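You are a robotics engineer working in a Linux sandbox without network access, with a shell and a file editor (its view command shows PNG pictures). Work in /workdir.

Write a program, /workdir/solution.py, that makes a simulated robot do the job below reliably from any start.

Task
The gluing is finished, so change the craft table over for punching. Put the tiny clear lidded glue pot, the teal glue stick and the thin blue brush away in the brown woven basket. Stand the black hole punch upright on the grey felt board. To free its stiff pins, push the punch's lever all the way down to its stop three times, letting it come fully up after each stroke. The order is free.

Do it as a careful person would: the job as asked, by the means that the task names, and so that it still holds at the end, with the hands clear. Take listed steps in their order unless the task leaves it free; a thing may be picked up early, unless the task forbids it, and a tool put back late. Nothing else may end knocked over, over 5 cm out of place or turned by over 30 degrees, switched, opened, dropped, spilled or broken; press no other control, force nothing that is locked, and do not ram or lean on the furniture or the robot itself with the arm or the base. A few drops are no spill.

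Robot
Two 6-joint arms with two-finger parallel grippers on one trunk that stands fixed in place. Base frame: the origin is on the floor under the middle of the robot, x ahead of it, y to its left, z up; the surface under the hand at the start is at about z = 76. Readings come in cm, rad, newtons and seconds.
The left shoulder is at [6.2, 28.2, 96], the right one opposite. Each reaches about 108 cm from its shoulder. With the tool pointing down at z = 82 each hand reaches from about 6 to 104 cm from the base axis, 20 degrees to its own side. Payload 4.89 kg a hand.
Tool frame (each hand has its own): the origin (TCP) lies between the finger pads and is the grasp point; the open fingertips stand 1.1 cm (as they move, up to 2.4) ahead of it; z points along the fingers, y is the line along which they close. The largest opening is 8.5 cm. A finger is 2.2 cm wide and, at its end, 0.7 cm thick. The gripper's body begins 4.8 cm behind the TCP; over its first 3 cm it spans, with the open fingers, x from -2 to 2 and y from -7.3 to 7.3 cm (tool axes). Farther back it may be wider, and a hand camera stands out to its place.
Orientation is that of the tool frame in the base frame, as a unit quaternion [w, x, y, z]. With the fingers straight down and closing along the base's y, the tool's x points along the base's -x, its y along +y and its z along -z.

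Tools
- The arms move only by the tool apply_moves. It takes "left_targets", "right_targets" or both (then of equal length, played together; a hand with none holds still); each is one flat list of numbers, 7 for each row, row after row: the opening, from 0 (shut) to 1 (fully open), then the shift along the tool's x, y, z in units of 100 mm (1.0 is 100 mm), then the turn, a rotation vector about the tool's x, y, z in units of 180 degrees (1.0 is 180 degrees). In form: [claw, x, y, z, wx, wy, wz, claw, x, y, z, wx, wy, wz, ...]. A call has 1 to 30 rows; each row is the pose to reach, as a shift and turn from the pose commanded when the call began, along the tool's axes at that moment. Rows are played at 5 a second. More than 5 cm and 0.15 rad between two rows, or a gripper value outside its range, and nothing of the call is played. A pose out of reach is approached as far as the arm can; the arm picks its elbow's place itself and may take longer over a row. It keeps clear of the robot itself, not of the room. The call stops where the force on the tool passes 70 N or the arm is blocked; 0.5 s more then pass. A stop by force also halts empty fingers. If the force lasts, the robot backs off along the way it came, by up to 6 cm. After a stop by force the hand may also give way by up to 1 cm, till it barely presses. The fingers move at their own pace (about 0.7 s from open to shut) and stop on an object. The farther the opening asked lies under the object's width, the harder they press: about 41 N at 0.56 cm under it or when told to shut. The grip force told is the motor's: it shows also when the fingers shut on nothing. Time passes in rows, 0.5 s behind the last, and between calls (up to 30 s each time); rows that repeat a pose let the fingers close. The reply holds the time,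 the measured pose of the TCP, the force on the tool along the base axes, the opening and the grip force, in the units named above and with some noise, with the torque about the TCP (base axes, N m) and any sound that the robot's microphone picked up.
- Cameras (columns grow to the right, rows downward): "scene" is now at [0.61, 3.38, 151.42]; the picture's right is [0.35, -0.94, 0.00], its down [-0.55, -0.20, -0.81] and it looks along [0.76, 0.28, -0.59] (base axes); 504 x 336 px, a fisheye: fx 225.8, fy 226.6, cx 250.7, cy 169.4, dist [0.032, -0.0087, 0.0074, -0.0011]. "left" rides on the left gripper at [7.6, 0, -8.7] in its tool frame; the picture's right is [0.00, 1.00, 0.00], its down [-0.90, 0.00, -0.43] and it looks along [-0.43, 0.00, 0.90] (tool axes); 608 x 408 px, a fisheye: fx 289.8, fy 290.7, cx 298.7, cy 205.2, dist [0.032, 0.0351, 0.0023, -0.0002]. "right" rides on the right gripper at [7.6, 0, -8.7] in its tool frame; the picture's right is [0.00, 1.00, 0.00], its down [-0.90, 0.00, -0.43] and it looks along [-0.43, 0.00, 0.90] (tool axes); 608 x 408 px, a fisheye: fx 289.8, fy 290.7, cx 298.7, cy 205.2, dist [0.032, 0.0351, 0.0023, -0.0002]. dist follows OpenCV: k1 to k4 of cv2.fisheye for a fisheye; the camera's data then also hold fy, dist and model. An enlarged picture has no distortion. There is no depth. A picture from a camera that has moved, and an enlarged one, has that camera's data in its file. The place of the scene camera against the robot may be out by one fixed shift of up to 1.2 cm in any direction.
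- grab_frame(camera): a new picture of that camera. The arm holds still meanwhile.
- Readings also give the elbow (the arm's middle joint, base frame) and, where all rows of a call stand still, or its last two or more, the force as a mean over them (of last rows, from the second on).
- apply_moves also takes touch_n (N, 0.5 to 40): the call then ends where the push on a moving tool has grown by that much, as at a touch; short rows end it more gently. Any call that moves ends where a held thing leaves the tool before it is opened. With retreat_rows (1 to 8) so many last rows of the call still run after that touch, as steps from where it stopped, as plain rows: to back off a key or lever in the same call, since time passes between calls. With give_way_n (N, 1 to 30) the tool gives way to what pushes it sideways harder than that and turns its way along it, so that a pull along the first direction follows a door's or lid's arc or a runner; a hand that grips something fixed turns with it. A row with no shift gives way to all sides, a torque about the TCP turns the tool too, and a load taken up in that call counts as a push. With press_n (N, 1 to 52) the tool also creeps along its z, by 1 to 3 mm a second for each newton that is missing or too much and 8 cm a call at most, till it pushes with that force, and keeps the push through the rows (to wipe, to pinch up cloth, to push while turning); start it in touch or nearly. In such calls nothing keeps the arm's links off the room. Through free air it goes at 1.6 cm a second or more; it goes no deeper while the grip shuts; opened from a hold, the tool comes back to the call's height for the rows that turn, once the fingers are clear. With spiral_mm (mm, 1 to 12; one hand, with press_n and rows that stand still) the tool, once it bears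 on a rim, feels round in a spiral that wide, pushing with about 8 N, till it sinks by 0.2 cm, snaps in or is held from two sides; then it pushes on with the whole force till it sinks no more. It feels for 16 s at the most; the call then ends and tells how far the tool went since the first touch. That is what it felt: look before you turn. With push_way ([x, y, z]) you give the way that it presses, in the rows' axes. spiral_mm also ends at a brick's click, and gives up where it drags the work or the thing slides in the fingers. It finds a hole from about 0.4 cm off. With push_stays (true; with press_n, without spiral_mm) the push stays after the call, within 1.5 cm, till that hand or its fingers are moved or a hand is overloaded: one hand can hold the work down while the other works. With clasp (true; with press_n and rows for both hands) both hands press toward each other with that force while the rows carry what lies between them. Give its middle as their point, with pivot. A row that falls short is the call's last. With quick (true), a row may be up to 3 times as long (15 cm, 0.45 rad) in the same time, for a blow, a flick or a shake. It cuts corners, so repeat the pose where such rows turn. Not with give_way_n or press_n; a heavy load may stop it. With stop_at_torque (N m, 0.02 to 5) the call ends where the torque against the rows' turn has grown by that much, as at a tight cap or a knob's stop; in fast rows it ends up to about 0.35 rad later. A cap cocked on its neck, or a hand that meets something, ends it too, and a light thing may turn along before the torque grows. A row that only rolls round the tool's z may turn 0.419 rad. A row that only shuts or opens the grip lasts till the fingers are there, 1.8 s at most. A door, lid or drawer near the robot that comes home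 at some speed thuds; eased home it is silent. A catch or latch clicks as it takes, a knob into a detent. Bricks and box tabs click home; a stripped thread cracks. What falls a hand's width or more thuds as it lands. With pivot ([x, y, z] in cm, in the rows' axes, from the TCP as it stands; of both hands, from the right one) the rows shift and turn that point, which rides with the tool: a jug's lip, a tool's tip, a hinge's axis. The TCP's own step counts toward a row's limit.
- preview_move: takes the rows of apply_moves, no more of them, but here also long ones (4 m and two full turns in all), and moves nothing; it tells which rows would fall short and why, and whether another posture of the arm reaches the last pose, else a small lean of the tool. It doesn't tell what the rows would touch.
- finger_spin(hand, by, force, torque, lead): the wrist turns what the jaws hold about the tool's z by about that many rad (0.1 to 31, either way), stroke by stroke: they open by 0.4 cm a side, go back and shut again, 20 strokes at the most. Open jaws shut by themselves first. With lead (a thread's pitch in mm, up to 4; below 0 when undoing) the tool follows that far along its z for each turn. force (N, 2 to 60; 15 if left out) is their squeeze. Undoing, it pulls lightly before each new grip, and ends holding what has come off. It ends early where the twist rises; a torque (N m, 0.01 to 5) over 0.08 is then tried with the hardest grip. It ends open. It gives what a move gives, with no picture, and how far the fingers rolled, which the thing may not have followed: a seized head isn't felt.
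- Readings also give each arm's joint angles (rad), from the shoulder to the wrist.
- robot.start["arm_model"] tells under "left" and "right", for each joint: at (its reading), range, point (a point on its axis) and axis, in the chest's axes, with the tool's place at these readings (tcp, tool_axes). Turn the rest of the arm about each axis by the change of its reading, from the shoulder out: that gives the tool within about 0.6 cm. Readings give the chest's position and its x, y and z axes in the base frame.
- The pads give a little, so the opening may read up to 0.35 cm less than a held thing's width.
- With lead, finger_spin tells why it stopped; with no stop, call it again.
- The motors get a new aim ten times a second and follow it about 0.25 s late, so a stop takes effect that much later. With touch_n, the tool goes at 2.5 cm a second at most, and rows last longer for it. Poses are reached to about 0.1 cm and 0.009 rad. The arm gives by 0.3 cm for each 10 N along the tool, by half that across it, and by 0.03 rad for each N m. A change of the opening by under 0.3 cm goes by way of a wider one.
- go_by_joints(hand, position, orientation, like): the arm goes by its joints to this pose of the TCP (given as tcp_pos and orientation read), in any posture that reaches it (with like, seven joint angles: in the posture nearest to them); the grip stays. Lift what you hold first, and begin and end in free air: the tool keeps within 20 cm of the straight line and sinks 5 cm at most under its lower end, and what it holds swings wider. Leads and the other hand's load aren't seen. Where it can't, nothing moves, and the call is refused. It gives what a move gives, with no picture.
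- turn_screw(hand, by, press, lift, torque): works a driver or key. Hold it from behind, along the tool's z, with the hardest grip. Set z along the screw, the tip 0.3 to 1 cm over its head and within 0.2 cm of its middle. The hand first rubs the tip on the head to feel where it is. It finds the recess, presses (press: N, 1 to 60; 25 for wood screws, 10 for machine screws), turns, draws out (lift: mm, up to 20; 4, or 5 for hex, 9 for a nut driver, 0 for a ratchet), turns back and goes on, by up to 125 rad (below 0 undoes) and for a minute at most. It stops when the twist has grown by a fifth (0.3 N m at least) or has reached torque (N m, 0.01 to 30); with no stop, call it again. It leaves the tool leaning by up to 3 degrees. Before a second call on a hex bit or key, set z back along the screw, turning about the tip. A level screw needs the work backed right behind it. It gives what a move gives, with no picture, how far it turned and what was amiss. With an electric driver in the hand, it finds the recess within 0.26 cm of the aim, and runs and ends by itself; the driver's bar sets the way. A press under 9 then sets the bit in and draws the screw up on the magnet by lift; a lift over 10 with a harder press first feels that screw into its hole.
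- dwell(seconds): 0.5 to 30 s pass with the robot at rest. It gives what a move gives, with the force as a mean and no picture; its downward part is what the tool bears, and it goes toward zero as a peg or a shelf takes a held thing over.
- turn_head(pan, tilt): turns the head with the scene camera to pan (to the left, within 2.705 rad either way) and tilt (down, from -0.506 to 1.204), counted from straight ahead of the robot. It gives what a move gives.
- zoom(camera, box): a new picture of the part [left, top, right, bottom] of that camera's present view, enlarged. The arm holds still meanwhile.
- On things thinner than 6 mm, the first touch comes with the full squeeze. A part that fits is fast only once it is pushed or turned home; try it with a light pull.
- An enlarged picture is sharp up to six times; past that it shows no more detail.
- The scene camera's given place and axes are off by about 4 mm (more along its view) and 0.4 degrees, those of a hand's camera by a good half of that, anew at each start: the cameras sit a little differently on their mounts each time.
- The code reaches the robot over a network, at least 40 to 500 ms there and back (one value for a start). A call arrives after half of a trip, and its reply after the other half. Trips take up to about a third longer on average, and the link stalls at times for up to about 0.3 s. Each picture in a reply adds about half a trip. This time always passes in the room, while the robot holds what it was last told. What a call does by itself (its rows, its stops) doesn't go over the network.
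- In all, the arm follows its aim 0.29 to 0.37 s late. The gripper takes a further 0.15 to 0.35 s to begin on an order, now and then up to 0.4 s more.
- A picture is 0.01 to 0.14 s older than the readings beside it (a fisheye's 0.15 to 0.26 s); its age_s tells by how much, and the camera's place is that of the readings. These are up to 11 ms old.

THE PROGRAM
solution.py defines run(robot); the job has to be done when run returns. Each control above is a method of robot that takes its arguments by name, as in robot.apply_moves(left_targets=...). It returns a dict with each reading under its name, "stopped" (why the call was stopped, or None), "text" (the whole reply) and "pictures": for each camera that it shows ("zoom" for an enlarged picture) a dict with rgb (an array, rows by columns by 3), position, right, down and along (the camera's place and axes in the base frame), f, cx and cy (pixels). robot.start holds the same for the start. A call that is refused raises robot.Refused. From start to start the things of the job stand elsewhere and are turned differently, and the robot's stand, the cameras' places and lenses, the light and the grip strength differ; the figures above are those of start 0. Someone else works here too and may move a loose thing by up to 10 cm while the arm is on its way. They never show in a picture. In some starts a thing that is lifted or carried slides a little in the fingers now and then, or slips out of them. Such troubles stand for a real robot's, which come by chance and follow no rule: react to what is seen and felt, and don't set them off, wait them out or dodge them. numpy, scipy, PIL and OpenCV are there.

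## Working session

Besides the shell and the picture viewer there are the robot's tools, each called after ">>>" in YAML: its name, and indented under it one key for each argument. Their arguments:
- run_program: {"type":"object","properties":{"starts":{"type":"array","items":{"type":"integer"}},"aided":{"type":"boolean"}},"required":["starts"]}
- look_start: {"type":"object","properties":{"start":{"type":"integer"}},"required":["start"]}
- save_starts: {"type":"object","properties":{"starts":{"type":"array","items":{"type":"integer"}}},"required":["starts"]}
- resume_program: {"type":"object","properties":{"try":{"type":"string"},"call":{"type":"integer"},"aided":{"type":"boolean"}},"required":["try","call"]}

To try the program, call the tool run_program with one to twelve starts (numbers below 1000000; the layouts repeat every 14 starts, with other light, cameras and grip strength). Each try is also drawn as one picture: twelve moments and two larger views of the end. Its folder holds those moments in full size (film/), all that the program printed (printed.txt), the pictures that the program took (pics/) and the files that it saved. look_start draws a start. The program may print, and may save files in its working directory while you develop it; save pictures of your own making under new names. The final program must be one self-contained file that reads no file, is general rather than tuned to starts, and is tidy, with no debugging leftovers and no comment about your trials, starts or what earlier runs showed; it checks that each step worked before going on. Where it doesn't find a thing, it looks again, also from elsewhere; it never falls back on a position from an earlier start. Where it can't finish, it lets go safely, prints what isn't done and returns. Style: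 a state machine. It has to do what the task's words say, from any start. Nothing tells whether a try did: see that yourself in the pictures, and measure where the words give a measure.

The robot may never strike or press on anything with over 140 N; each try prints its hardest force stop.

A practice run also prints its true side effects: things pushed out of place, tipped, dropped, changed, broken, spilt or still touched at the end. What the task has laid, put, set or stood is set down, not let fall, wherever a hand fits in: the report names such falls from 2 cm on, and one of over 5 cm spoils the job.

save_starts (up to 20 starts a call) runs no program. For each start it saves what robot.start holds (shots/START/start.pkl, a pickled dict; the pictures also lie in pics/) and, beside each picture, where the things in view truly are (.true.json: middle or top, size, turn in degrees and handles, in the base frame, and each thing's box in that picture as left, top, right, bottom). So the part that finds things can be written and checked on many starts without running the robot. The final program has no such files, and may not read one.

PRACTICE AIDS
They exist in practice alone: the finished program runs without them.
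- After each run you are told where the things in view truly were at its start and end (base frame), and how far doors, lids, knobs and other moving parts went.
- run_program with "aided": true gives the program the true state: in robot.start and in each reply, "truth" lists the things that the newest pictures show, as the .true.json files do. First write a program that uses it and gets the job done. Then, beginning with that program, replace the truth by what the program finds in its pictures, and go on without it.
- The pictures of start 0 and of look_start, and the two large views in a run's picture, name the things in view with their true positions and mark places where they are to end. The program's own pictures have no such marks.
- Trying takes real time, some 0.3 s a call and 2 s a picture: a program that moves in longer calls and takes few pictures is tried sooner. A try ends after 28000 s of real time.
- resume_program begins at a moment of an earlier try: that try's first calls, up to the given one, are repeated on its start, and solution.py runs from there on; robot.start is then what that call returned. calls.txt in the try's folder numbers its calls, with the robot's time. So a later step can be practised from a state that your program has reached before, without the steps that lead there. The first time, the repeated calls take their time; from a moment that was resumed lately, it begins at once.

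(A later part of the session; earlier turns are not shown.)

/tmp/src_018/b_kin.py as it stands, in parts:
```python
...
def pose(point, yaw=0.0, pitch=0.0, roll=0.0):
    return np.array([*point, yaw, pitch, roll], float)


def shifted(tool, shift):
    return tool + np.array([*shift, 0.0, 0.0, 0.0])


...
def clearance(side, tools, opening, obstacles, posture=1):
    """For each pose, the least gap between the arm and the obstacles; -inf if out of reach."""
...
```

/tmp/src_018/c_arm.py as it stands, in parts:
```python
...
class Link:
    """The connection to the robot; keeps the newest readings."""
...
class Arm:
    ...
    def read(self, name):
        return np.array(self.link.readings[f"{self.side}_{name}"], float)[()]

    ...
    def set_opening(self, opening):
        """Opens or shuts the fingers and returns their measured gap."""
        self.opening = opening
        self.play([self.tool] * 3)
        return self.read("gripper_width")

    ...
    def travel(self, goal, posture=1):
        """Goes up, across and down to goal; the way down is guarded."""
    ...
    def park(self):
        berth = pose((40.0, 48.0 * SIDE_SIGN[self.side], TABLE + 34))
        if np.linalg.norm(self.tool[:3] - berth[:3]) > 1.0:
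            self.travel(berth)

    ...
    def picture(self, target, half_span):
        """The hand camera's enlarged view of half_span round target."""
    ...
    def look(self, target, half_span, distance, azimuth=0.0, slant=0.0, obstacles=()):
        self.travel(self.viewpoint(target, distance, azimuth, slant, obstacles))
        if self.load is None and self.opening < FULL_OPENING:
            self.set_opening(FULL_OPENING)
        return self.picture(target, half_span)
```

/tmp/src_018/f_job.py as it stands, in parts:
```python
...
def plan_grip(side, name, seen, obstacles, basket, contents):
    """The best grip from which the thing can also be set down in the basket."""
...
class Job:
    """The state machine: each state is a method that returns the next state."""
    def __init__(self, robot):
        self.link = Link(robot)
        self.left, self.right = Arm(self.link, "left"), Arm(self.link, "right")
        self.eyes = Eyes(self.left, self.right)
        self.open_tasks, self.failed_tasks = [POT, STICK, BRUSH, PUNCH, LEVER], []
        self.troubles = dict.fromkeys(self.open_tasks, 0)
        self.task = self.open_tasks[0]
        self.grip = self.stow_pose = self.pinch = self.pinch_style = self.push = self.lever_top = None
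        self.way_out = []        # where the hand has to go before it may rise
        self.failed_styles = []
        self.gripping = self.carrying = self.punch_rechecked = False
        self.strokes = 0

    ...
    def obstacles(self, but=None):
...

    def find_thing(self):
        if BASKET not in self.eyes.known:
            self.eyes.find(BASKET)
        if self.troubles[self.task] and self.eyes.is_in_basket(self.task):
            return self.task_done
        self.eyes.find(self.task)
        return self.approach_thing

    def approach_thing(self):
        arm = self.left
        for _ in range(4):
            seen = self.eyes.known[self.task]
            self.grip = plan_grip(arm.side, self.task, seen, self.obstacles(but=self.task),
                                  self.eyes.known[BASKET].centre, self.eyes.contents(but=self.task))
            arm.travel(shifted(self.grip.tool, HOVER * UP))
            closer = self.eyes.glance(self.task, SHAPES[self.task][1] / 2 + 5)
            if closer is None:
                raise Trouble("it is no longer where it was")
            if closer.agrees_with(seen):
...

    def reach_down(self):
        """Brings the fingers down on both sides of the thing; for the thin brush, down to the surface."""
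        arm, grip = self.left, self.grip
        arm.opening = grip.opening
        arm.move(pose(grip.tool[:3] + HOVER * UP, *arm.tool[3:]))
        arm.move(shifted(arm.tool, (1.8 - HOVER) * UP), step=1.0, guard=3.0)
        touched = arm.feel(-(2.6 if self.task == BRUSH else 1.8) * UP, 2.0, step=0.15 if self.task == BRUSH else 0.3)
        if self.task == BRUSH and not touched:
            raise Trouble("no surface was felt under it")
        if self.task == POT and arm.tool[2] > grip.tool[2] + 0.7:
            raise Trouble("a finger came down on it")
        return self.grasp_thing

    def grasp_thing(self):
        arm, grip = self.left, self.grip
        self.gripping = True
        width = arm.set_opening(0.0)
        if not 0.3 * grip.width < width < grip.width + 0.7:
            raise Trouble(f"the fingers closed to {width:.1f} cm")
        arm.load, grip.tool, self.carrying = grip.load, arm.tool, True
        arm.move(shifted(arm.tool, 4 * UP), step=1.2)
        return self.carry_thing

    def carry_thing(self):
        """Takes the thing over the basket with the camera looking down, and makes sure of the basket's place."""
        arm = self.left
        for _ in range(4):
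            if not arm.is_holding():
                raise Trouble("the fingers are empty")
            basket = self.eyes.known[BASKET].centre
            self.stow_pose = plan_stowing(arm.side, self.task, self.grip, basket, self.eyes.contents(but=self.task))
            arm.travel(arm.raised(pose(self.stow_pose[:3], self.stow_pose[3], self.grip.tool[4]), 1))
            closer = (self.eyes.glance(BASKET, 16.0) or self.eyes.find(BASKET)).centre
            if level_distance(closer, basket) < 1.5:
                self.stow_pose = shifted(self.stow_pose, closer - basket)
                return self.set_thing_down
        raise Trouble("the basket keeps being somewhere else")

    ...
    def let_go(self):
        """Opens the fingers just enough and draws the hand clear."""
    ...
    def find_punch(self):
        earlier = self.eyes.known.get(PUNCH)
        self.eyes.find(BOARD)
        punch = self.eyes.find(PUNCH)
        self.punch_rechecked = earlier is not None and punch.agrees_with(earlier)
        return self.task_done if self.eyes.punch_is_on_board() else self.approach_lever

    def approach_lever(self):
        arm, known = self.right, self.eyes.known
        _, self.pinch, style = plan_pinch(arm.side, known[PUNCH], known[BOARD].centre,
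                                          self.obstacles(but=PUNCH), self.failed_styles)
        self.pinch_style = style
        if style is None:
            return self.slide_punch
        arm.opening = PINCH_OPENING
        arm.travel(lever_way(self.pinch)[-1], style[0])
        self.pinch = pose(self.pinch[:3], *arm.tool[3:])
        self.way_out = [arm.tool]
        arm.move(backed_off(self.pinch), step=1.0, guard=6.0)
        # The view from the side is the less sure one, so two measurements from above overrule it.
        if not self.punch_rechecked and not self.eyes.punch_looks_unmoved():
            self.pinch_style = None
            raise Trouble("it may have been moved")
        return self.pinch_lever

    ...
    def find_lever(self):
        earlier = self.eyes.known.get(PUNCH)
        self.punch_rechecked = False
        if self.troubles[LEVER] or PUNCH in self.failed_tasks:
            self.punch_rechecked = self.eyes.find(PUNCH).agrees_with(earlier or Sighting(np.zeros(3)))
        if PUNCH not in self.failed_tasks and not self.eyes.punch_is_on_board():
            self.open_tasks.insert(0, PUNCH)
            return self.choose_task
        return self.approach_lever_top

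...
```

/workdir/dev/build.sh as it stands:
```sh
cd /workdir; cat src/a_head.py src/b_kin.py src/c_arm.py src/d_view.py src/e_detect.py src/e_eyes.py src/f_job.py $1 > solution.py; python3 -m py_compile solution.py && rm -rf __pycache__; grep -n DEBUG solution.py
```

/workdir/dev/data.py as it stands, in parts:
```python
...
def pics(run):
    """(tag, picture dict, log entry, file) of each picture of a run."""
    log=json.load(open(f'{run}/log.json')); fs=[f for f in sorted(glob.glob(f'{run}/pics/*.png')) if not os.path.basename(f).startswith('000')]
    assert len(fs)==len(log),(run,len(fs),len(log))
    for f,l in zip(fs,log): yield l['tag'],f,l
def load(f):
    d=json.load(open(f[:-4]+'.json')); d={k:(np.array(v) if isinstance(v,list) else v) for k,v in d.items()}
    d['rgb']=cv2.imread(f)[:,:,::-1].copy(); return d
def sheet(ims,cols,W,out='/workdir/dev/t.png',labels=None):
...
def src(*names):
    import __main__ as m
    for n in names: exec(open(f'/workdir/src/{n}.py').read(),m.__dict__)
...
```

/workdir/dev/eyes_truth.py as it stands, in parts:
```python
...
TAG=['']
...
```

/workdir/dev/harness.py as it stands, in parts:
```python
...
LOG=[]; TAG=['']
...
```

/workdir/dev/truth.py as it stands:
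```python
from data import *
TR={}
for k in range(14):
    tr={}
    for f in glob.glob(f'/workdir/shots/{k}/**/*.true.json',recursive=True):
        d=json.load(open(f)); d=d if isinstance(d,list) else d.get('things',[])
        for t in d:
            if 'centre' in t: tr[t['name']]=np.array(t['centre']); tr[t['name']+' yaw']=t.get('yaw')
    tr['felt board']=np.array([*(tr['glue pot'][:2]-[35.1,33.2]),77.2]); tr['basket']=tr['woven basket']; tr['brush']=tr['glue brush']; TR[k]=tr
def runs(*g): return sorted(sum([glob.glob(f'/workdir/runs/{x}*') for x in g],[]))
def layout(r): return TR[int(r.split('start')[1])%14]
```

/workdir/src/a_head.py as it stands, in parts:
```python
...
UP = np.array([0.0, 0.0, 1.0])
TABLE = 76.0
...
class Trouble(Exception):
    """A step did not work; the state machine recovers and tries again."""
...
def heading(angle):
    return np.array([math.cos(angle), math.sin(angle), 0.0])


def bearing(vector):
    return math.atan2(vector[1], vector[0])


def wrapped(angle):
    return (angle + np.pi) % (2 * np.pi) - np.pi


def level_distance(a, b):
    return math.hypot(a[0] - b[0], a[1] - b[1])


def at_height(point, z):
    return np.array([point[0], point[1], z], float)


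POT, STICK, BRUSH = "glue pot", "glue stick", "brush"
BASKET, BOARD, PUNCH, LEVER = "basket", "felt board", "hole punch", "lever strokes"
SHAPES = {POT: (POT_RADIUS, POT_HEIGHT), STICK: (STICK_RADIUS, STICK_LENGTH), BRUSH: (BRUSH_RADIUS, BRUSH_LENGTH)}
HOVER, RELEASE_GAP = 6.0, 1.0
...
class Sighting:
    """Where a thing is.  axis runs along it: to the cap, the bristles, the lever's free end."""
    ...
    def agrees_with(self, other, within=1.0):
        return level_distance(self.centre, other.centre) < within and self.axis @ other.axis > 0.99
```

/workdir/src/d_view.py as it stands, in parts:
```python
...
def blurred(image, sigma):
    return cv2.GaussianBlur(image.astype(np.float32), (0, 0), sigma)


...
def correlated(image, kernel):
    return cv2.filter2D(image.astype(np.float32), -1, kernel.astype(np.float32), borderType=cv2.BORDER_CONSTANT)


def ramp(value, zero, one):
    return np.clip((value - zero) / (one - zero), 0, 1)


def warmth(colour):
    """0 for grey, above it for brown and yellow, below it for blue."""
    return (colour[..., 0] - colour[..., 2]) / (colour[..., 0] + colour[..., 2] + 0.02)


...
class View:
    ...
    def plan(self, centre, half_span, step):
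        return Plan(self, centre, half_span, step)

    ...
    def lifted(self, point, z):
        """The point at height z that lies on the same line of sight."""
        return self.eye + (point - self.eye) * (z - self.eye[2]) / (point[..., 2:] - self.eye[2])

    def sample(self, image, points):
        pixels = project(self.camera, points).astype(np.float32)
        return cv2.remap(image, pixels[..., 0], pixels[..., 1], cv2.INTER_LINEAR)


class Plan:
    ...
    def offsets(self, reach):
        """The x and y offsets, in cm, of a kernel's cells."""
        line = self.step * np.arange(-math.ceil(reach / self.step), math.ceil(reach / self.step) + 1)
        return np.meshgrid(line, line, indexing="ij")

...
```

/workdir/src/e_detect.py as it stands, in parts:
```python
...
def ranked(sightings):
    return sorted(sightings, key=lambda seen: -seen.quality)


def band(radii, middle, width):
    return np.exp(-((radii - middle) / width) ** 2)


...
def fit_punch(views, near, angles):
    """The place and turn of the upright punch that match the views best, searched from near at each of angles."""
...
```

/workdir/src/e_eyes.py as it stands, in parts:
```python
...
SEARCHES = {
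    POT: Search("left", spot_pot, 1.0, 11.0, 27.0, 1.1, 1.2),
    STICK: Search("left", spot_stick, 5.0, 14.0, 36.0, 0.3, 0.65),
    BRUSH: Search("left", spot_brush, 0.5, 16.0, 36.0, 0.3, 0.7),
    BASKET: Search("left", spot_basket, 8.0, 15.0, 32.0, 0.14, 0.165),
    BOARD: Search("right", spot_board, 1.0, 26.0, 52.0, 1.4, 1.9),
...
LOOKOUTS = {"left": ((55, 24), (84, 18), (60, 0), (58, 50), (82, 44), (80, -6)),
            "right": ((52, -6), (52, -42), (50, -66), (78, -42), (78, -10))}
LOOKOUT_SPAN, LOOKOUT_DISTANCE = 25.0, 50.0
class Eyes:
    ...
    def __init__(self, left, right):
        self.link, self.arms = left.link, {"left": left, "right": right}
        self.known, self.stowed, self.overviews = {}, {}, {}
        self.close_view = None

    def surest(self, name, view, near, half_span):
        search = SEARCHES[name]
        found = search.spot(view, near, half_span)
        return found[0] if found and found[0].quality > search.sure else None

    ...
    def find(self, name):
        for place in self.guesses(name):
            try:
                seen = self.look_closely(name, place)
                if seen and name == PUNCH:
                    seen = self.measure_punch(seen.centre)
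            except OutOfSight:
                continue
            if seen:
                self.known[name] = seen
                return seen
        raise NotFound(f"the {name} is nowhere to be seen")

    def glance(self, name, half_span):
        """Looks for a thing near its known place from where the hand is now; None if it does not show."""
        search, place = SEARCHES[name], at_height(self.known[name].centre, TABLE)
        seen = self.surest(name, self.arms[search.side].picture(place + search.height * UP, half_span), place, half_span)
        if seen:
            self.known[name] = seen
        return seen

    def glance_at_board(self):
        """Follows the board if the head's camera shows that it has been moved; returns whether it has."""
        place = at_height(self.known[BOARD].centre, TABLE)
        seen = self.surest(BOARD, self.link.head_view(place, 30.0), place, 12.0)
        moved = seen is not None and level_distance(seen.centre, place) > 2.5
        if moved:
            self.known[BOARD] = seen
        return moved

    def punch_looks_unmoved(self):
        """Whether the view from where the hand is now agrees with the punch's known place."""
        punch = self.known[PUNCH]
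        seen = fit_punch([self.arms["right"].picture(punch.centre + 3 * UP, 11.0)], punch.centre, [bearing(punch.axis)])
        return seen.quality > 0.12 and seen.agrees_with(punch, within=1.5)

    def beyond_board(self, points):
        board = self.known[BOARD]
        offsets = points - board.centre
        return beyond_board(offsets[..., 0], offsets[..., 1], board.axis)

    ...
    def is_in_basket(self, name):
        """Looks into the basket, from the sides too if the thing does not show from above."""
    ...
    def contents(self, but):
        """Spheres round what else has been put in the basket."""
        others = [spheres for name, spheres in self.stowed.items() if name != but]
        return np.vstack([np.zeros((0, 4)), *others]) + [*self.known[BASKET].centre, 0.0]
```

```bash
cd /workdir; python3 - <<'E'
p='src/f_job.py'; s=open(p).read()
old=s[s.index('    def find_thing(self):'):s.index('    def reach_down(self):')]
new='''    def find_thing(self):
        if BASKET not in self.eyes.known:
            self.eyes.find(BASKET)
        if self.task in self.lifted and self.eyes.is_in_basket(self.task):
            return self.task_done
        self.eyes.find(self.task)
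        return self.approach_thing

    def approach_thing(self):
        arm, known = self.left, self.eyes.known
        self.grip = plan_grip(arm.side, self.task, known[self.task], self.obstacles(but=self.task),
                              known[BASKET].centre, self.eyes.contents(but=self.task))
        arm.travel(shifted(self.grip.tool, HOVER * UP))
        if not self.eyes.looks_unmoved(self.task):
            raise Trouble("it may have been moved")
        return self.reach_down

'''
s=s.replace(old,new)
s=s.replace('''        arm.load, grip.tool, self.carrying = grip.load, arm.tool, True
''','''        arm.load, grip.tool, self.carrying = grip.load, arm.tool, True
        self.lifted.add(self.task)
''')
s=s.replace('''        self.failed_styles = []
        self.gripping = self.carrying = self.punch_rechecked = False
''','''        self.failed_styles, self.lifted = [], set()
        self.gripping = self.carrying = False
''')
s=s.replace('''        earlier = self.eyes.known.get(PUNCH)
        self.eyes.find(BOARD)
        punch = self.eyes.find(PUNCH)
        self.punch_rechecked = earlier is not None and punch.agrees_with(earlier)
''','''        self.eyes.find(BOARD)
        self.eyes.find(PUNCH)
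''')
s=s.replace('''        # The view from the side is the less sure one, so two measurements from above overrule it.
        if not self.punch_rechecked and not self.eyes.punch_looks_unmoved():
            self.pinch_style = None''','''        if not self.eyes.looks_unmoved(PUNCH):
            self.pinch_style = None''')
s=s.replace('''        earlier = self.eyes.known.get(PUNCH)
        self.punch_rechecked = False
        if self.troubles[LEVER] or PUNCH in self.failed_tasks:
            self.punch_rechecked = self.eyes.find(PUNCH).agrees_with(earlier or Sighting(np.zeros(3)))
''','''        if self.troubles[LEVER] or PUNCH in self.failed_tasks:
            self.eyes.find(PUNCH)
''')
s=s.replace("if not self.punch_rechecked and not self.eyes.punch_looks_unmoved():","if not self.eyes.looks_unmoved(PUNCH):")
s=s.replace("not self.eyes.punch_looks_unmoved()","not self.eyes.looks_unmoved(PUNCH)")
s=s.replace("closer = (self.eyes.glance(BASKET, 16.0) or self.eyes.find(BASKET)).centre","closer = self.eyes.glance_at_basket().centre")
open(p,'w').write(s)

p='src/e_eyes.py'; s=open(p).read()
s=s.replace('''        self.close_view = None

''','''        self.close_view = None
        self.doubted, self.cleared = set(), set()

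''',1)
s=s.replace('''            if seen:
                self.known[name] = seen
                return seen
        raise NotFound''','''            if seen:
                if name in self.doubted and seen.agrees_with(self.known[name]):
                    self.cleared.add(name)
                self.doubted.discard(name)
                self.known[name] = seen
                return seen
        raise NotFound''')
old=s[s.index('    def glance(self, name, half_span):'):s.index('    def glance_at_board(self):')]
new='''    def glance_at_basket(self):
        """Measures the basket's place anew, from where the hand is now if it shows from there."""
        place = at_height(self.known[BASKET].centre, TABLE)
        seen = self.surest(BASKET, self.arms["left"].picture(place + SEARCHES[BASKET].height * UP, 16.0), place, 16.0)
        self.known[BASKET] = seen or self.find(BASKET)
        return self.known[BASKET]

'''
s=s.replace(old,new)
old=s[s.index('    def punch_looks_unmoved(self):'):s.index('    def beyond_board(self, points):')]
new='''    def looks_unmoved(self, name):
        """Whether the view from where the hand is now agrees with a thing's known place.

        That view is the less sure one, so a doubt that a look from above has cleared is not raised again.
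        """
        if name in self.cleared:
            self.cleared.remove(name)
            return True
        search, known = SEARCHES[name], self.known[name]
        place, half_span = at_height(known.centre, TABLE), 11.0 if name == PUNCH else SHAPES[name][1] / 2 + 5
        view = self.arms[search.side].picture(place + search.height * UP, half_span)
        found = [fit_punch([view], known.centre, [bearing(known.axis)])] if name == PUNCH else search.spot(view, place, half_span)
        if any(seen.quality > search.still_there and seen.agrees_with(known, within=1.5) for seen in found[:1]):
            return True
        self.doubted.add(name)
        return False

'''
s=s.replace(old,new)
open(p,'w').write(s)
E
sed -n 1,32p src/e_eyes.py
```

```text
# ---------------------------------------------------------------------------- searching the table

@dataclass
class Search:
    """How a thing is looked for, and from what quality on a sighting is worth a closer look, or sure."""
    side: str
    spot: object
    height: float
    half_span: float
    distance: float
    possible: float
    sure: float


SEARCHES = {
    POT: Search("left", spot_pot, 1.0, 11.0, 27.0, 1.1, 1.2),
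    STICK: Search("left", spot_stick, 5.0, 14.0, 36.0, 0.3, 0.65),
    BRUSH: Search("left", spot_brush, 0.5, 16.0, 36.0, 0.3, 0.7),
    BASKET: Search("left", spot_basket, 8.0, 15.0, 32.0, 0.14, 0.165),
    BOARD: Search("right", spot_board, 1.0, 26.0, 52.0, 1.4, 1.9),
    PUNCH: Search("right", spot_punch, 3.0, 12.0, 32.0, 0.4, 0.45),
}
# Overlapping parts of the table that together cover each hand's reach.
LOOKOUTS = {"left": ((55, 24), (84, 18), (60, 0), (58, 50), (82, 44), (80, -6)),
            "right": ((52, -6), (52, -42), (50, -66), (78, -42), (78, -10))}
LOOKOUT_SPAN, LOOKOUT_DISTANCE = 25.0, 50.0


class Eyes:
    """Finds things with the cameras and remembers where each was last seen."""
```

```bash
cd /workdir; python3 - <<'E'
p='src/e_eyes.py'; s=open(p).read()
old=s[s.index('        search, known = SEARCHES[name], self.known[name]'):s.index('    def beyond_board(self, points):')]
new='''        search, known = SEARCHES[name], self.known[name]
        arm, place = self.arms[search.side], at_height(known.centre, TABLE)
        if name == PUNCH:
            found, least = [fit_punch([arm.picture(known.centre + 3 * UP, 11.0)], known.centre, [bearing(known.axis)])], 0.12
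        else:
            half_span = SHAPES[name][1] / 2 + 5
            found, least = search.spot(arm.picture(known.centre, half_span), place, half_span), search.possible
        if found and found[0].quality > least and found[0].agrees_with(known, within=1.5):
            return True
        self.doubted.add(name)
        return False

'''
s=s.replace(old,new)
open(p,'w').write(s)
E
cat > dev/drop3.py <<'E'


# ---- data for the toppled pot
_truth={}
_c2=Link.call
def call2(self,control,**a):
    r=_c2(self,control,**a)
    if control=='zoom':
        t={x['name']:x for x in r.get('truth',[])}; _truth.update(t); LOG[-1]['truth']=t; json.dump(LOG,open('log.json','w'))
    return r
Link.call=call2
def run(robot):
    job=Job(robot); arm,eyes=job.left,job.eyes; job.link.calls_left=5000
    job.right.park(); eyes.find(BASKET); eyes.find(POT); eyes.find(STICK)
    rng=np.random.default_rng(int(job.link.readings['clock']*10)); home=eyes.known[POT].centre.copy(); basket=eyes.known[BASKET].centre
    for n in range(7):
        try:
            c=np.array(_truth['glue pot']['centre']); c[2]-=.5*(n>0)
            job.grip=plan_grip('left',POT,Sighting(c),job.obstacles(),basket,eyes.contents(POT))
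            TAG[0]='hover'; arm.travel(shifted(job.grip.tool,HOVER*UP)); arm.picture(c,6.); job.reach_down(); job.grasp_thing()
            print(n,'width',arm.read('gripper_width'))
            while True:
                p=home+(at_height(basket,home[2])-home)*rng.uniform(0,.7)*(n%2)+[rng.uniform(-5,5),rng.uniform(-6,6)*(1+n%2),0]
                goal=pose(at_height(p,TABLE+rng.uniform(6,9)),rng.uniform(-3,3),*[(rng.uniform(.85,1.1),0),(-rng.uniform(.85,1.1),0)][rng.integers(2)])
                if level_distance(p,basket)>17 and level_distance(p,eyes.known[STICK].centre)>7 and clearance('left',[goal,shifted(goal,12*UP)],4,job.obstacles()).min()>1.5: break
            arm.travel(goal); arm.load=None; arm.set_opening(4.0)
            TAG[0]='rough'; arm.look(at_height(p,TABLE+1),11.,27.)
            c=np.array(_truth['glue pot']['centre']); print('   ',c,_truth['glue pot lid']['centre'])
            TAG[0]='close'; arm.look(at_height(c,TABLE+1)+[rng.uniform(-1,1),rng.uniform(-1,1),0],11.,27.)
            for lookout in LOOKOUTS['left'][:2]:
                if level_distance(lookout,c)<22: TAG[0]='over'; arm.look(at_height(lookout,TABLE),LOOKOUT_SPAN,LOOKOUT_DISTANCE)
        except Trouble as t:
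            print(n,t); job.let_go(); TAG[0]='rough'; arm.look(at_height(c,TABLE+1),11.,27.)
E
sh dev/build.sh "dev/harness.py dev/drop3.py"
```

```text
(no output)
```

>>> run_program:
  starts: [9,10,11,12,13]
  aided: true

```text
start 9: the program ran to its end; ended at 344 s after 215 calls; force stops 0; side effects: glue pot was dropped, not set down; glue pot was let fall 5 cm into its place; picture: runs/021_start9/film.png
truly, at the start (base frame, cm): glue stick middle [45.5, 10.0, 80.8], turned -72.0 degrees; woven basket middle [42.9, 27.7, 83.3], turned -93.0 degrees; glue pot middle [84.1, 24.2, 77.2], turned -178.0 degrees; glue brush middle [78.3, 4.5, 76.6], turned 32.0 degrees; hole punch middle [43.9, -54.9, 77.9], turned 170.0 degrees; felt ironing board top [49.0, -9.0, 77.2], turned -90.0 degrees; hole punch lever middle [44.1, -53.9, 81.8], turned to -0.0 degrees (shut 0.0, open 16.0); basket handle middle [50.1, 27.6, 88.6], turned to 97.0 degrees (shut -97.0, open 97.0); felt ironing board middle [49.0, -9.0, 76.6], turned -90.0 degrees
truly, at the end (base frame, cm): glue stick middle [45.5, 10.0, 80.8], turned -72.0 degrees; woven basket middle [42.9, 27.7, 83.3], turned -93.0 degrees; glue pot middle [83.1, 23.0, 77.2], turned -131.0 degrees; glue brush middle [78.3, 4.5, 76.6], turned 32.0 degrees; hole punch middle [43.9, -54.9, 77.9], turned 170.0 degrees; felt ironing board top [49.0, -9.0, 77.2], turned -90.0 degrees; hole punch lever middle [44.1, -53.9, 81.8], turned to -0.0 degrees (shut 0.0, open 16.0); glue pot lid middle [82.5, 23.9, 77.4], turned to -0.0 degrees (shut 0.0, open 150.0); chrysanthemum sprig middle [85.5, 25.0, 76.5], turned 172.0 degrees; paper plate middle [82.0, 25.6, 76.7], turned 177.0 degrees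; leaf crumb middle [85.8, 26.9, 76.2], turned 170.0 degrees; leaf crumb middle [84.6, 28.1, 76.1], turned 100.0 degrees; leaf crumb middle [81.8, 27.6, 76.1], turned 178.0 degrees; leaf crumb middle [81.0, 27.6, 76.1], turned 176.0 degrees; leaf crumb middle [79.0, 26.5, 76.1], turned -177.0 degrees; ruled pad middle [86.0, 7.2, 76.2], turned 180.0 degrees
truly, parts that move: hole punch lever turns from 0 (shut) to 16 (open) degrees: -0 at the start, -0 to -0 on the way, -0 at the end; basket handle turns from -97 (shut) to 97 (open) degrees: 97 at the start, 97 to 97 on the way, 97 at the end; glue pot lid turns from 0 (shut) to 150 (open) degrees: -0 at the start, -0 to -0 on the way, -0 at the end
0 width 2.42
    [83.7 23.7 77.2] [83.7, 23.9, 78.3]
1 width 2.71
    [83.7 17.2 77.4] [83.6, 17.3, 78.5]
2 width 2.71
    [83.  23.9 77.2] [82.3, 24.8, 77.4]
3 the fingers closed to 3.0 cm
4 the fingers closed to 3.0 cm
5 the fingers closed to 3.0 cm
6 the fingers closed to 3.0 cm

start 10: the program ran to its end; ended at 326 s after 235 calls; force stops 0; side effects: chrysanthemum leaf was pushed out of place; picture: runs/021_start10/film.png
truly, at the start (base frame, cm): glue stick middle [72.4, 13.2, 80.8], turned 123.0 degrees; woven basket middle [53.2, 22.9, 83.3], turned 37.0 degrees; glue pot middle [89.1, 24.2, 77.2], turned -178.0 degrees; glue brush middle [83.3, 4.5, 76.6], turned 32.0 degrees; hole punch middle [44.5, -39.0, 77.9], turned 119.0 degrees; felt ironing board top [54.0, -9.0, 77.2], turned -90.0 degrees; hole punch lever middle [45.4, -38.5, 81.8], turned to -0.0 degrees (shut 0.0, open 16.0); basket handle middle [48.7, 28.6, 88.6], turned to 97.0 degrees (shut -97.0, open 97.0); felt ironing board middle [54.0, -9.0, 76.6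], turned -90.0 degrees
truly, at the end (base frame, cm): glue stick middle [72.4, 13.2, 80.8], turned 123.0 degrees; woven basket middle [53.2, 22.9, 83.3], turned 37.0 degrees; glue pot middle [99.8, 32.0, 77.1], turned -179.0 degrees; glue brush middle [83.3, 4.5, 76.6], turned 32.0 degrees; hole punch middle [44.5, -39.0, 77.9], turned 119.0 degrees; felt ironing board top [54.0, -9.0, 77.2], turned -90.0 degrees; hole punch lever middle [45.4, -38.5, 81.8], turned to -0.0 degrees (shut 0.0, open 16.0); glue pot lid middle [99.8, 33.1, 77.2], turned to 0.0 degrees (shut 0.0, open 150.0); chrysanthemum sprig middle [99.6, 36.4, 76.0], turned -6.0 degrees; leaf crumb middle [90.1, 28.2, 76.1], turned -153.0 degrees; paper plate middle [86.6, 26.6, 76.7], turned -180.0 degrees; envelope middle [110.1, 27.3, 76.2], turned 174.0 degrees; envelope middle [110.2, 26.4, 76.4], turned -178.0 degrees; envelope middle [110.1, 27.3, 76.1], turned -179.0 degrees; envelope middle [110.2, 26.8, 76.3], turned -177.0 degrees; paper plate middle [108.5, 42.0, 76.7], turned 180.0 degrees
truly, parts that move: hole punch lever turns from 0 (shut) to 16 (open) degrees: -0 at the start, -0 to -0 on the way, -0 at the end; basket handle turns from -97 (shut) to 97 (open) degrees: 97 at the start, 97 to 97 on the way, 97 at the end; glue pot lid turns from 0 (shut) to 150 (open) degrees: -0 at the start, -0.1 to -0 on the way, 0 at the end
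0 width 2.4
    [89.9 25.4 77.2] [89.8, 25.3, 78.3]
1 width 2.71
1 go_by_joints was refused: it found no way there; nothing moved
2 width 2.69
2 go_by_joints was refused: it found no way there; nothing moved
3 width 2.76
    [71.5 35.8 77.1] [70.4, 35.9, 77.2]
4 width 2.55
    [100.2  32.1  77.1] [100.2, 33.2, 77.2]
5 the fingers closed to 3.0 cm
6 the fingers closed to 3.0 cm

start 11: the program ran to its end; ended at 400 s after 252 calls; force stops 0; side effects: chrysanthemum leaf was pushed out of place; glue pot was let fall 5 cm into its place; picture: runs/021_start11/film.png
truly, at the start (base frame, cm): glue stick middle [67.4, 1.7, 80.8], turned -12.0 degrees; woven basket middle [48.4, 28.3, 83.3], turned -9.0 degrees; glue pot middle [89.1, 29.2, 77.2], turned -178.0 degrees; glue brush middle [83.4, 9.5, 76.6], turned 32.0 degrees; hole punch middle [47.1, -46.6, 77.9], turned -61.0 degrees; felt ironing board top [54.0, -4.0, 77.2], turned -90.0 degrees; hole punch lever middle [46.2, -47.1, 81.8], turned to -0.0 degrees (shut 0.0, open 16.0); basket handle middle [49.3, 35.4, 88.6], turned to 97.0 degrees (shut -97.0, open 97.0)
truly, at the end (base frame, cm): glue stick middle [67.4, 1.7, 80.8], turned -12.0 degrees; woven basket middle [48.4, 28.3, 83.3], turned -9.0 degrees; glue pot middle [97.2, 35.4, 77.1], turned 138.0 degrees; glue brush middle [83.4, 9.5, 76.6], turned 32.0 degrees; hole punch middle [47.1, -46.6, 77.9], turned -61.0 degrees; felt ironing board top [54.0, -4.0, 77.2], turned -90.0 degrees; hole punch lever middle [46.2, -47.1, 81.8], turned to -0.0 degrees (shut 0.0, open 16.0); glue pot lid middle [96.4, 34.7, 77.2], turned to 0.0 degrees (shut 0.0, open 150.0); leaf crumb middle [91.3, 34.0, 76.5], turned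 177.0 degrees; chrysanthemum sprig middle [90.5, 32.9, 76.5], turned 140.0 degrees; leaf crumb middle [89.4, 35.6, 76.4], turned 177.0 degrees; paper plate middle [86.6, 31.7, 76.7], turned 180.0 degrees; envelope middle [110.2, 31.4, 76.4], turned -178.0 degrees; envelope middle [110.1, 32.3, 76.2], turned 174.0 degrees; envelope middle [110.2, 31.8, 76.3], turned -177.0 degrees; envelope middle [110.1, 32.3, 76.1], turned -179.0 degrees
truly, parts that move: hole punch lever turns from 0 (shut) to 16 (open) degrees: -0 at the start, -0 to -0 on the way, -0 at the end; basket handle turns from -97 (shut) to 97 (open) degrees: 97 at the start, 97 to 97 on the way, 97 at the end; glue pot lid turns from 0 (shut) to 150 (open) degrees: -0 at the start, -0.1 to -0 on the way, 0 at the end
0 width 2.38
    [88.8 30.2 77.2] [87.7, 30.4, 77.3]
1 width 2.21
    [75.2 30.4 77.1] [75.5, 29.3, 77.2]
2 width 2.22
    [94.3 24.  77.4] [94.2, 23.8, 76.3]
3 width 2.17
    [74.8 25.7 77.1] [74.3, 24.7, 77.3]
4 width 2.78
    [97.4 34.9 77.1] [96.5, 34.2, 77.2]
5 the fingers closed to 3.0 cm
6 the fingers closed to 3.0 cm

start 12: the program ran to its end; ended at 383 s after 276 calls; force stops 0; side effects: none; picture: runs/021_start12/film.png
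truly, at the start (base frame, cm): glue stick middle [61.5, 5.0, 80.8], turned 18.0 degrees; woven basket middle [53.4, 27.2, 83.3], turned -8.0 degrees; glue pot middle [84.1, 24.2, 77.2], turned -178.0 degrees; glue brush middle [78.3, 4.5, 76.6], turned 32.0 degrees; hole punch middle [45.7, -50.1, 77.9], turned 130.0 degrees; felt ironing board top [49.0, -9.0, 77.2], turned -90.0 degrees; hole punch lever middle [46.5, -49.5, 81.8], turned to -0.0 degrees (shut 0.0, open 16.0); basket handle middle [54.2, 34.4, 88.6], turned to 97.0 degrees (shut -97.0, open 97.0); felt ironing board middle [49.0, -9.0, 76.6], turned -90.0 degrees; paper towel middle [72.4, -14.7, 76.7], its own corners [[78.7, -7.6, 77.3], [65.4, -8.5, 76.2], [66.3, -21.8, 76.2], [78.9, -20.8, 79.2]], 98% lying open; glue pot lid middle [84.0, 24.2, 78.3], turned to -0.0 degrees (shut 0.0, open 150.0); paper plate middle [81.6, 26.7, 76.7], turned 180.0 degrees
truly, at the end (base frame, cm): glue stick middle [61.5, 5.0, 80.8], turned 18.0 degrees; woven basket middle [53.4, 27.2, 83.3], turned -8.0 degrees; glue pot middle [85.4, 26.5, 77.4], turned 14.0 degrees; glue brush middle [78.3, 4.5, 76.6], turned 32.0 degrees; hole punch middle [45.7, -50.1, 77.9], turned 130.0 degrees; felt ironing board top [49.0, -9.0, 77.2], turned -90.0 degrees; hole punch lever middle [46.5, -49.5, 81.8], turned to -0.0 degrees (shut 0.0, open 16.0); glue pot lid middle [85.1, 27.6, 77.5], turned to 0.0 degrees (shut 0.0, open 150.0); leaf crumb middle [83.9, 30.2, 76.1], turned -177.0 degrees; leaf crumb middle [85.4, 28.9, 76.2], turned 179.0 degrees; paper plate middle [81.7, 26.8, 76.7], turned -179.0 degrees; chrysanthemum sprig middle [84.2, 27.3, 76.2], turned 176.0 degrees; leaf crumb middle [81.1,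 29.4, 76.1], turned -180.0 degrees; leaf crumb middle [80.4, 30.0, 76.1], turned -180.0 degrees; leaf crumb middle [77.6, 28.7, 76.3], turned -173.0 degrees; envelope middle [105.1, 27.3, 76.2], turned 174.0 degrees
truly, parts that move: hole punch lever turns from 0 (shut) to 16 (open) degrees: -0 at the start, -0 to -0 on the way, -0 at the end; basket handle turns from -97 (shut) to 97 (open) degrees: 97 at the start, 97 to 97 on the way, 97 at the end; glue pot lid turns from 0 (shut) to 150 (open) degrees: -0 at the start, -0 to -0 on the way, 0 at the end
0 width 2.4
    [84.7 25.1 77.2] [84.6, 25.1, 78.3]
1 width 2.68
    [75.  36.2 77. ] [74.9, 36.2, 78.1]
2 width 2.41
    [79.  28.  77.1] [79.0, 27.9, 78.3]
3 width 2.72
    [78.2 27.3 77.2] [79.1, 27.9, 77.4]
4 width 2.65
    [80.6 25.3 77.3] [80.5, 25.3, 76.2]
5 width 2.16
    [81.8 30.3 77.2] [81.8, 29.2, 77.4]
6 width 2.23
   [stop] 366.3 stopped in row 4 (left hand): the held thing left the tool; the commanded pose is now the measured one
6 stopped in row 4 (left hand): the held thing left the tool; the commanded pose is now the measured one

start 13: the program ran to its end; ended at 346 s after 237 calls; force stops 0; side effects: none; picture: runs/021_start13/film.png
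truly, at the start (base frame, cm): glue stick middle [47.4, 21.8, 80.8], turned -48.0 degrees; woven basket middle [60.8, 39.8, 83.3], turned 87.0 degrees; glue pot middle [89.1, 34.2, 77.2], turned -178.0 degrees; glue brush middle [83.3, 14.6, 76.6], turned 32.0 degrees; hole punch middle [56.9, -36.1, 77.9], turned 132.0 degrees; felt ironing board top [54.0, 1.0, 77.2], turned -90.0 degrees; hole punch lever middle [57.7, -35.4, 81.8], turned to -0.0 degrees (shut 0.0, open 16.0); basket handle middle [53.6, 40.0, 88.6], turned to 97.0 degrees (shut -97.0, open 97.0); felt ironing board middle [54.0, 1.0, 76.6], turned -90.0 degrees; paper towel middle [77.4, -4.6, 76.7], its own corners [[83.7, 2.5, 77.3], [70.4, 1.6, 76.2], [71.3, -11.8, 76.2], [84.0, -10.8, 79.2]], 98% lying open
truly, at the end (base frame, cm): glue stick middle [47.4, 21.8, 80.8], turned -48.0 degrees; woven basket middle [60.8, 39.8, 83.3], turned 87.0 degrees; glue pot middle [95.2, 33.5, 77.1], turned 158.0 degrees; glue brush middle [83.3, 14.6, 76.6], turned 32.0 degrees; hole punch middle [56.9, -36.1, 77.9], turned 132.0 degrees; felt ironing board top [54.0, 1.0, 77.2], turned -90.0 degrees; hole punch lever middle [57.7, -35.4, 81.8], turned to -0.0 degrees (shut 0.0, open 16.0); glue pot lid middle [95.6, 34.5, 77.2], turned to 0.0 degrees (shut 0.0, open 150.0); chrysanthemum sprig middle [90.2, 36.5, 76.5], turned 176.0 degrees; paper plate middle [86.5, 36.8, 76.7], turned -177.0 degrees; leaf crumb middle [90.1, 38.6, 76.2], turned 176.0 degrees; leaf crumb middle [88.9, 40.1, 76.1], turned -166.0 degrees; leaf crumb middle [86.4, 39.7, 76.1], turned -177.0 degrees; leaf crumb middle [85.6, 39.8, 76.1], turned 177.0 degrees; ruled pad middle [90.9, 17.2, 76.2], turned 180.0 degrees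; envelope middle [110.2, 36.4, 76.4], turned -178.0 degrees
truly, parts that move: hole punch lever turns from 0 (shut) to 16 (open) degrees: -0 at the start, -0 to -0 on the way, -0 at the end; basket handle turns from -97 (shut) to 97 (open) degrees: 97 at the start, 97 to 97 on the way, 97 at the end; glue pot lid turns from 0 (shut) to 150 (open) degrees: -0 at the start, -0.1 to -0 on the way, 0 at the end
0 width 2.41
0 go_by_joints was refused: it found no way there; nothing moved
1 width 2.4
    [84.  35.9 77.1] [84.0, 36.0, 78.3]
2 width 2.72
    [89.  34.4 77.1] [88.9, 34.4, 78.3]
3 width 2.37
    [83.4 28.4 77.4] [83.4, 28.9, 78.4]
4 width 2.45
    [94.7 33.6 77.1] [95.4, 34.3, 77.2]
5 the fingers closed to 3.3 cm
6 the fingers closed to 3.2 cm
```

```bash
cd /workdir/dev; cat > potdata.py <<'E'
from truth import *; import sys
src('a_head','b_kin','c_arm','d_view','e_detect')
def potpics(tags):
    for r in runs('020','021'):
        seen=set()
        for i,(tag,f,l) in enumerate(pics(r)):
            t=l.get('truth',{})
            if 'glue pot' not in t or 'glue pot lid' not in t or not any(x in tag for x in tags): continue
            c=np.array(t['glue pot']['centre']); a=np.array(t['glue pot lid']['centre'])-c; a/=np.linalg.norm(a)
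            k=(tag,*c.round(0))
            if k in seen: continue
            seen.add(k); yield r.split('start')[1],i,f,l,c,a
if __name__=='__main__':
    ims=[];lab=[]
    for s,i,f,l,c,a in potpics(['close']):
        if a[2]>.9: continue
        v=view(f,l); pl=v.plan(c,2.6,.025); M=cv2.getRotationMatrix2D((104,104),0,1)
        ims.append(pl.colour[::-1,::-1]*.85); lab.append(f'{s} {i} {a[2]:.1f}')
    sheet(ims,5,240,labels=lab)
E
python3 potdata.py
```

```text
(no output)
```

View /workdir/dev/t.png

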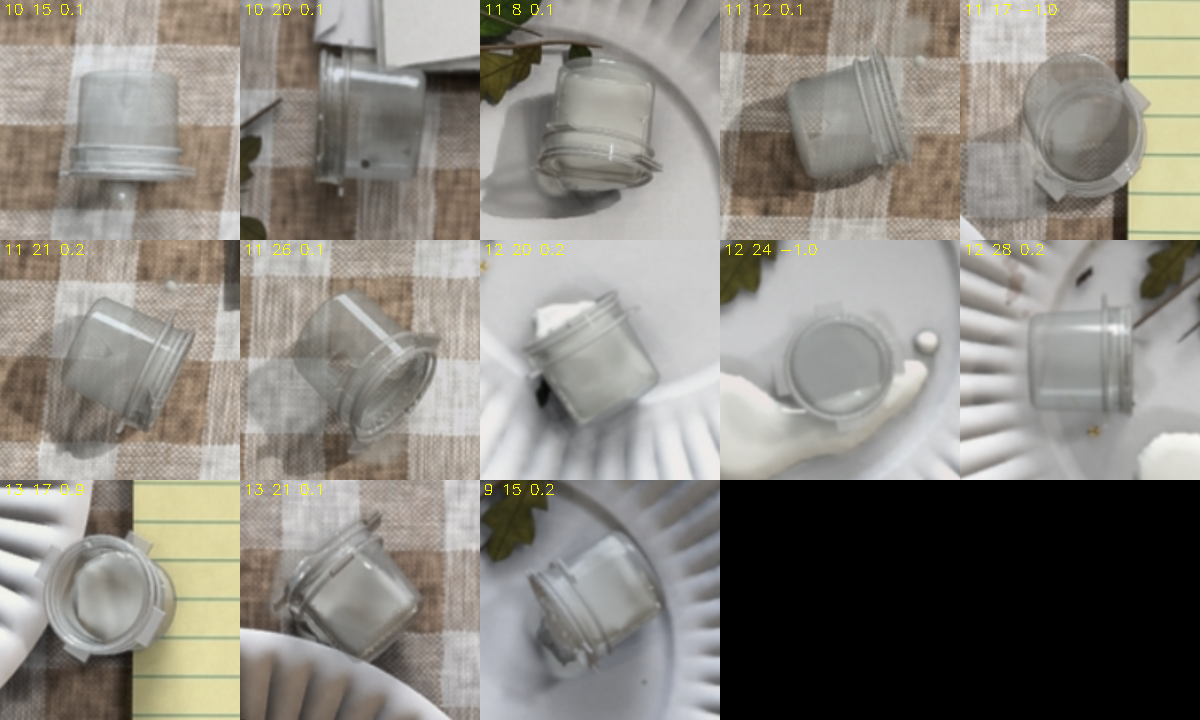

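```bash
cd /workdir/dev; cat > lp.py <<'E'
exec(open('potdata.py').read().split("if __name__")[0]); import time
def spot_toppled_pot(view, near, half_span):
    plan = view.plan(near + 1.4 * UP, half_span, 0.06)
    slope_x, slope_y = np.gradient(blurred(np.log(plan.brightness + 0.03), 0.8), plan.step)
    edges = (slope_x + 1j * slope_y) ** 2 / (slope_x ** 2 + slope_y ** 2 + P['soft']) * plan.seen
    x, y = plan.offsets(1.8)
    rough=np.abs(edges); grey=ramp(np.abs(warmth(blurred(plan.colour,2))),0.04,0.16)
    best=np.full(plan.seen.shape,-9.); ang=best*0
    for angle in np.radians(np.arange(0, 360, 10)):
        along, aside = x * math.cos(angle) + y * math.sin(angle), y * math.cos(angle) - x * math.sin(angle)
        crosswise = (edges * np.exp(-2j * angle)).real
        def mean(im,k): return correlated(im,k/k.sum())
        collar=mean(crosswise,(np.abs(along-0.85)<0.35)&(np.abs(aside)<0.9))
        bottom=mean(crosswise,band(along,-1.1,0.1)*(np.abs(aside)<0.75))
        sides=[mean(-crosswise,band(aside,s*1.05,0.1)*(np.abs(along+0.25)<0.65)) for s in (1,-1)]
        inner=(np.abs(along+0.25)<0.55)&(np.abs(aside)<0.7)
        parts=np.array([collar,bottom,*sides])
        score=parts.mean(0)+P['min']*parts.min(0)+P['col']*collar-mean(P['rough']*rough+P['grey']*grey,inner)
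        ang=np.where(score>best,angle,ang); best=np.maximum(best,score)
    peaks = (best == ndimage.maximum_filter(best, 41))
    return ranked(Sighting(place, heading(a), q) for place, a, q in zip(plan.points[peaks], ang[peaks], best[peaks]))
D=[(s,i,view(f,l),c,a) for s,i,f,l,c,a in potpics(['close','find_thing']) if abs(a[2])<.5 and np.linalg.norm(load(f)['position']-c)<32]
for P in (dict(soft=.05,min=1,col=.5,rough=.7,grey=.3),dict(soft=.2,min=1,col=.5,rough=.7,grey=.3),dict(soft=.015,min=1,col=.5,rough=.7,grey=.3)):
    print(P)
    for s,i,v,c,a in D:
        t0=time.time(); S=spot_toppled_pot(v,at_height(c,76),10.)
        g=[x for x in S if level_distance(x.centre,c)<1]; b=[x for x in S if level_distance(x.centre,c)>=1]
        print('  ',s,i,'true',(f'{g[0].quality:.2f} d {level_distance(g[0].centre,c):.2f} a {math.degrees(wrapped(bearing(g[0].axis)-bearing(a))):.0f}' if g else None),'false',f'{b[0].quality:.2f}',f'{time.time()-t0:.1f}s')
E
python3 lp.py
```

```text
{'soft': 0.05, 'min': 1, 'col': 0.5, 'rough': 0.7, 'grey': 0.3}
   6 11 true 1.24 d 0.06 a -90 false 0.68 1.6s
   10 15 true 0.84 d 0.13 a -85 false 0.65 1.6s
   10 20 true 0.45 d 0.35 a -100 false 0.83 1.6s
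   11 8 true 0.74 d 0.32 a 0 false 0.83 1.7s
   11 12 true 0.86 d 0.30 a -85 false 0.57 1.7s
   11 21 true 0.52 d 0.22 a 87 false 0.60 1.6s
   11 26 true 0.37 d 0.27 a 92 false 0.78 1.7s
   12 20 true 0.96 d 0.22 a -94 false 0.78 1.6s
   12 28 true 0.60 d 0.18 a 90 false 0.88 1.7s
   13 21 true 0.86 d 0.32 a 95 false 0.75 1.6s
   9 15 true 0.71 d 0.32 a -178 false 0.59 1.6s
{'soft': 0.2, 'min': 1, 'col': 0.5, 'rough': 0.7, 'grey': 0.3}
   6 11 true 1.27 d 0.08 a -90 false 0.65 1.6s
   10 15 true 0.75 d 0.13 a -85 false 0.61 1.6s
   10 20 true 0.51 d 0.35 a -100 false 0.82 1.7s
   11 8 true 0.67 d 0.59 a 150 false 0.61 1.6s
   11 12 true 0.76 d 0.30 a -85 false 0.58 1.6s
   11 21 true 0.45 d 0.22 a 87 false 0.61 1.6s
   11 26 true 0.43 d 0.32 a 92 false 0.75 1.8s
   12 20 true 0.81 d 0.13 a 86 false 0.67 1.8s
   12 28 true 0.52 d 0.18 a 90 false 0.77 1.7s
   13 21 true 0.92 d 0.32 a 95 false 0.72 1.6s
   9 15 true 0.67 d 0.27 a -178 false 0.53 1.6s
{'soft': 0.015, 'min': 1, 'col': 0.5, 'rough': 0.7, 'grey': 0.3}
   6 11 true 1.17 d 0.00 a -90 false 0.67 1.7s
   10 15 true 0.79 d 0.13 a -85 false 0.66 1.8s
   10 20 true 0.39 d 0.35 a -100 false 0.92 1.7s
   11 8 true 0.77 d 0.46 a 100 false 0.93 1.6s
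   11 12 true 0.85 d 0.30 a -85 false 0.57 1.6s
   11 21 true 0.49 d 0.22 a 87 false 0.65 1.8s
   11 26 true 0.30 d 0.27 a 92 false 0.78 1.7s
   12 20 true 1.00 d 0.22 a -94 false 0.80 1.6s
   12 28 true 0.57 d 0.18 a 90 false 0.91 1.6s
   13 21 true 0.78 d 0.32 a 95 false 0.73 1.6s
   9 15 true 0.79 d 0.48 a -178 false 0.60 1.8s
```

```bash
cd /workdir/dev; cat > lp2.py <<'E'
exec(open('potdata.py').read().split("if __name__")[0]); import time
D=[(s,i,view(f,l),c,a) for s,i,f,l,c,a in potpics(['close','find_thing']) if abs(a[2])<.5 and np.linalg.norm(load(f)['position']-c)<32]
ims=[];E=[]
for s,i,v,c,a in D:
    a=heading(bearing(a)); b=np.cross(UP,a); o=np.arange(-50,51)*.04
    pts=at_height(c,c[2]+.2)+o[:,None,None]*a+o[None,:,None]*b
    col=v.sample(v.colour,pts); ims.append(col*.85)
    gx,gy=np.gradient(blurred(np.log(col.mean(-1)+.03),1.0),.04); E.append((gx+1j*gy)**2/(gx**2+gy**2+.05))
    print(s,i,np.linalg.norm((c-v.eye)[:2]).round(1))
E=np.array(E); m=E.mean(0); ims.append(np.dstack([m.real.clip(0),np.abs(m.imag),(-m.real).clip(0)])*1.4); ims.append(np.abs(E).mean(0))
sheet(ims,5,240)
E
python3 lp2.py
```

```text
6 11 2.1
10 15 0.9
10 20 13.2
11 8 5.9
11 12 0.8
11 21 0.4
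11 26 11.0
12 20 1.0
12 28 3.0
13 21 9.0
9 15 3.3
```

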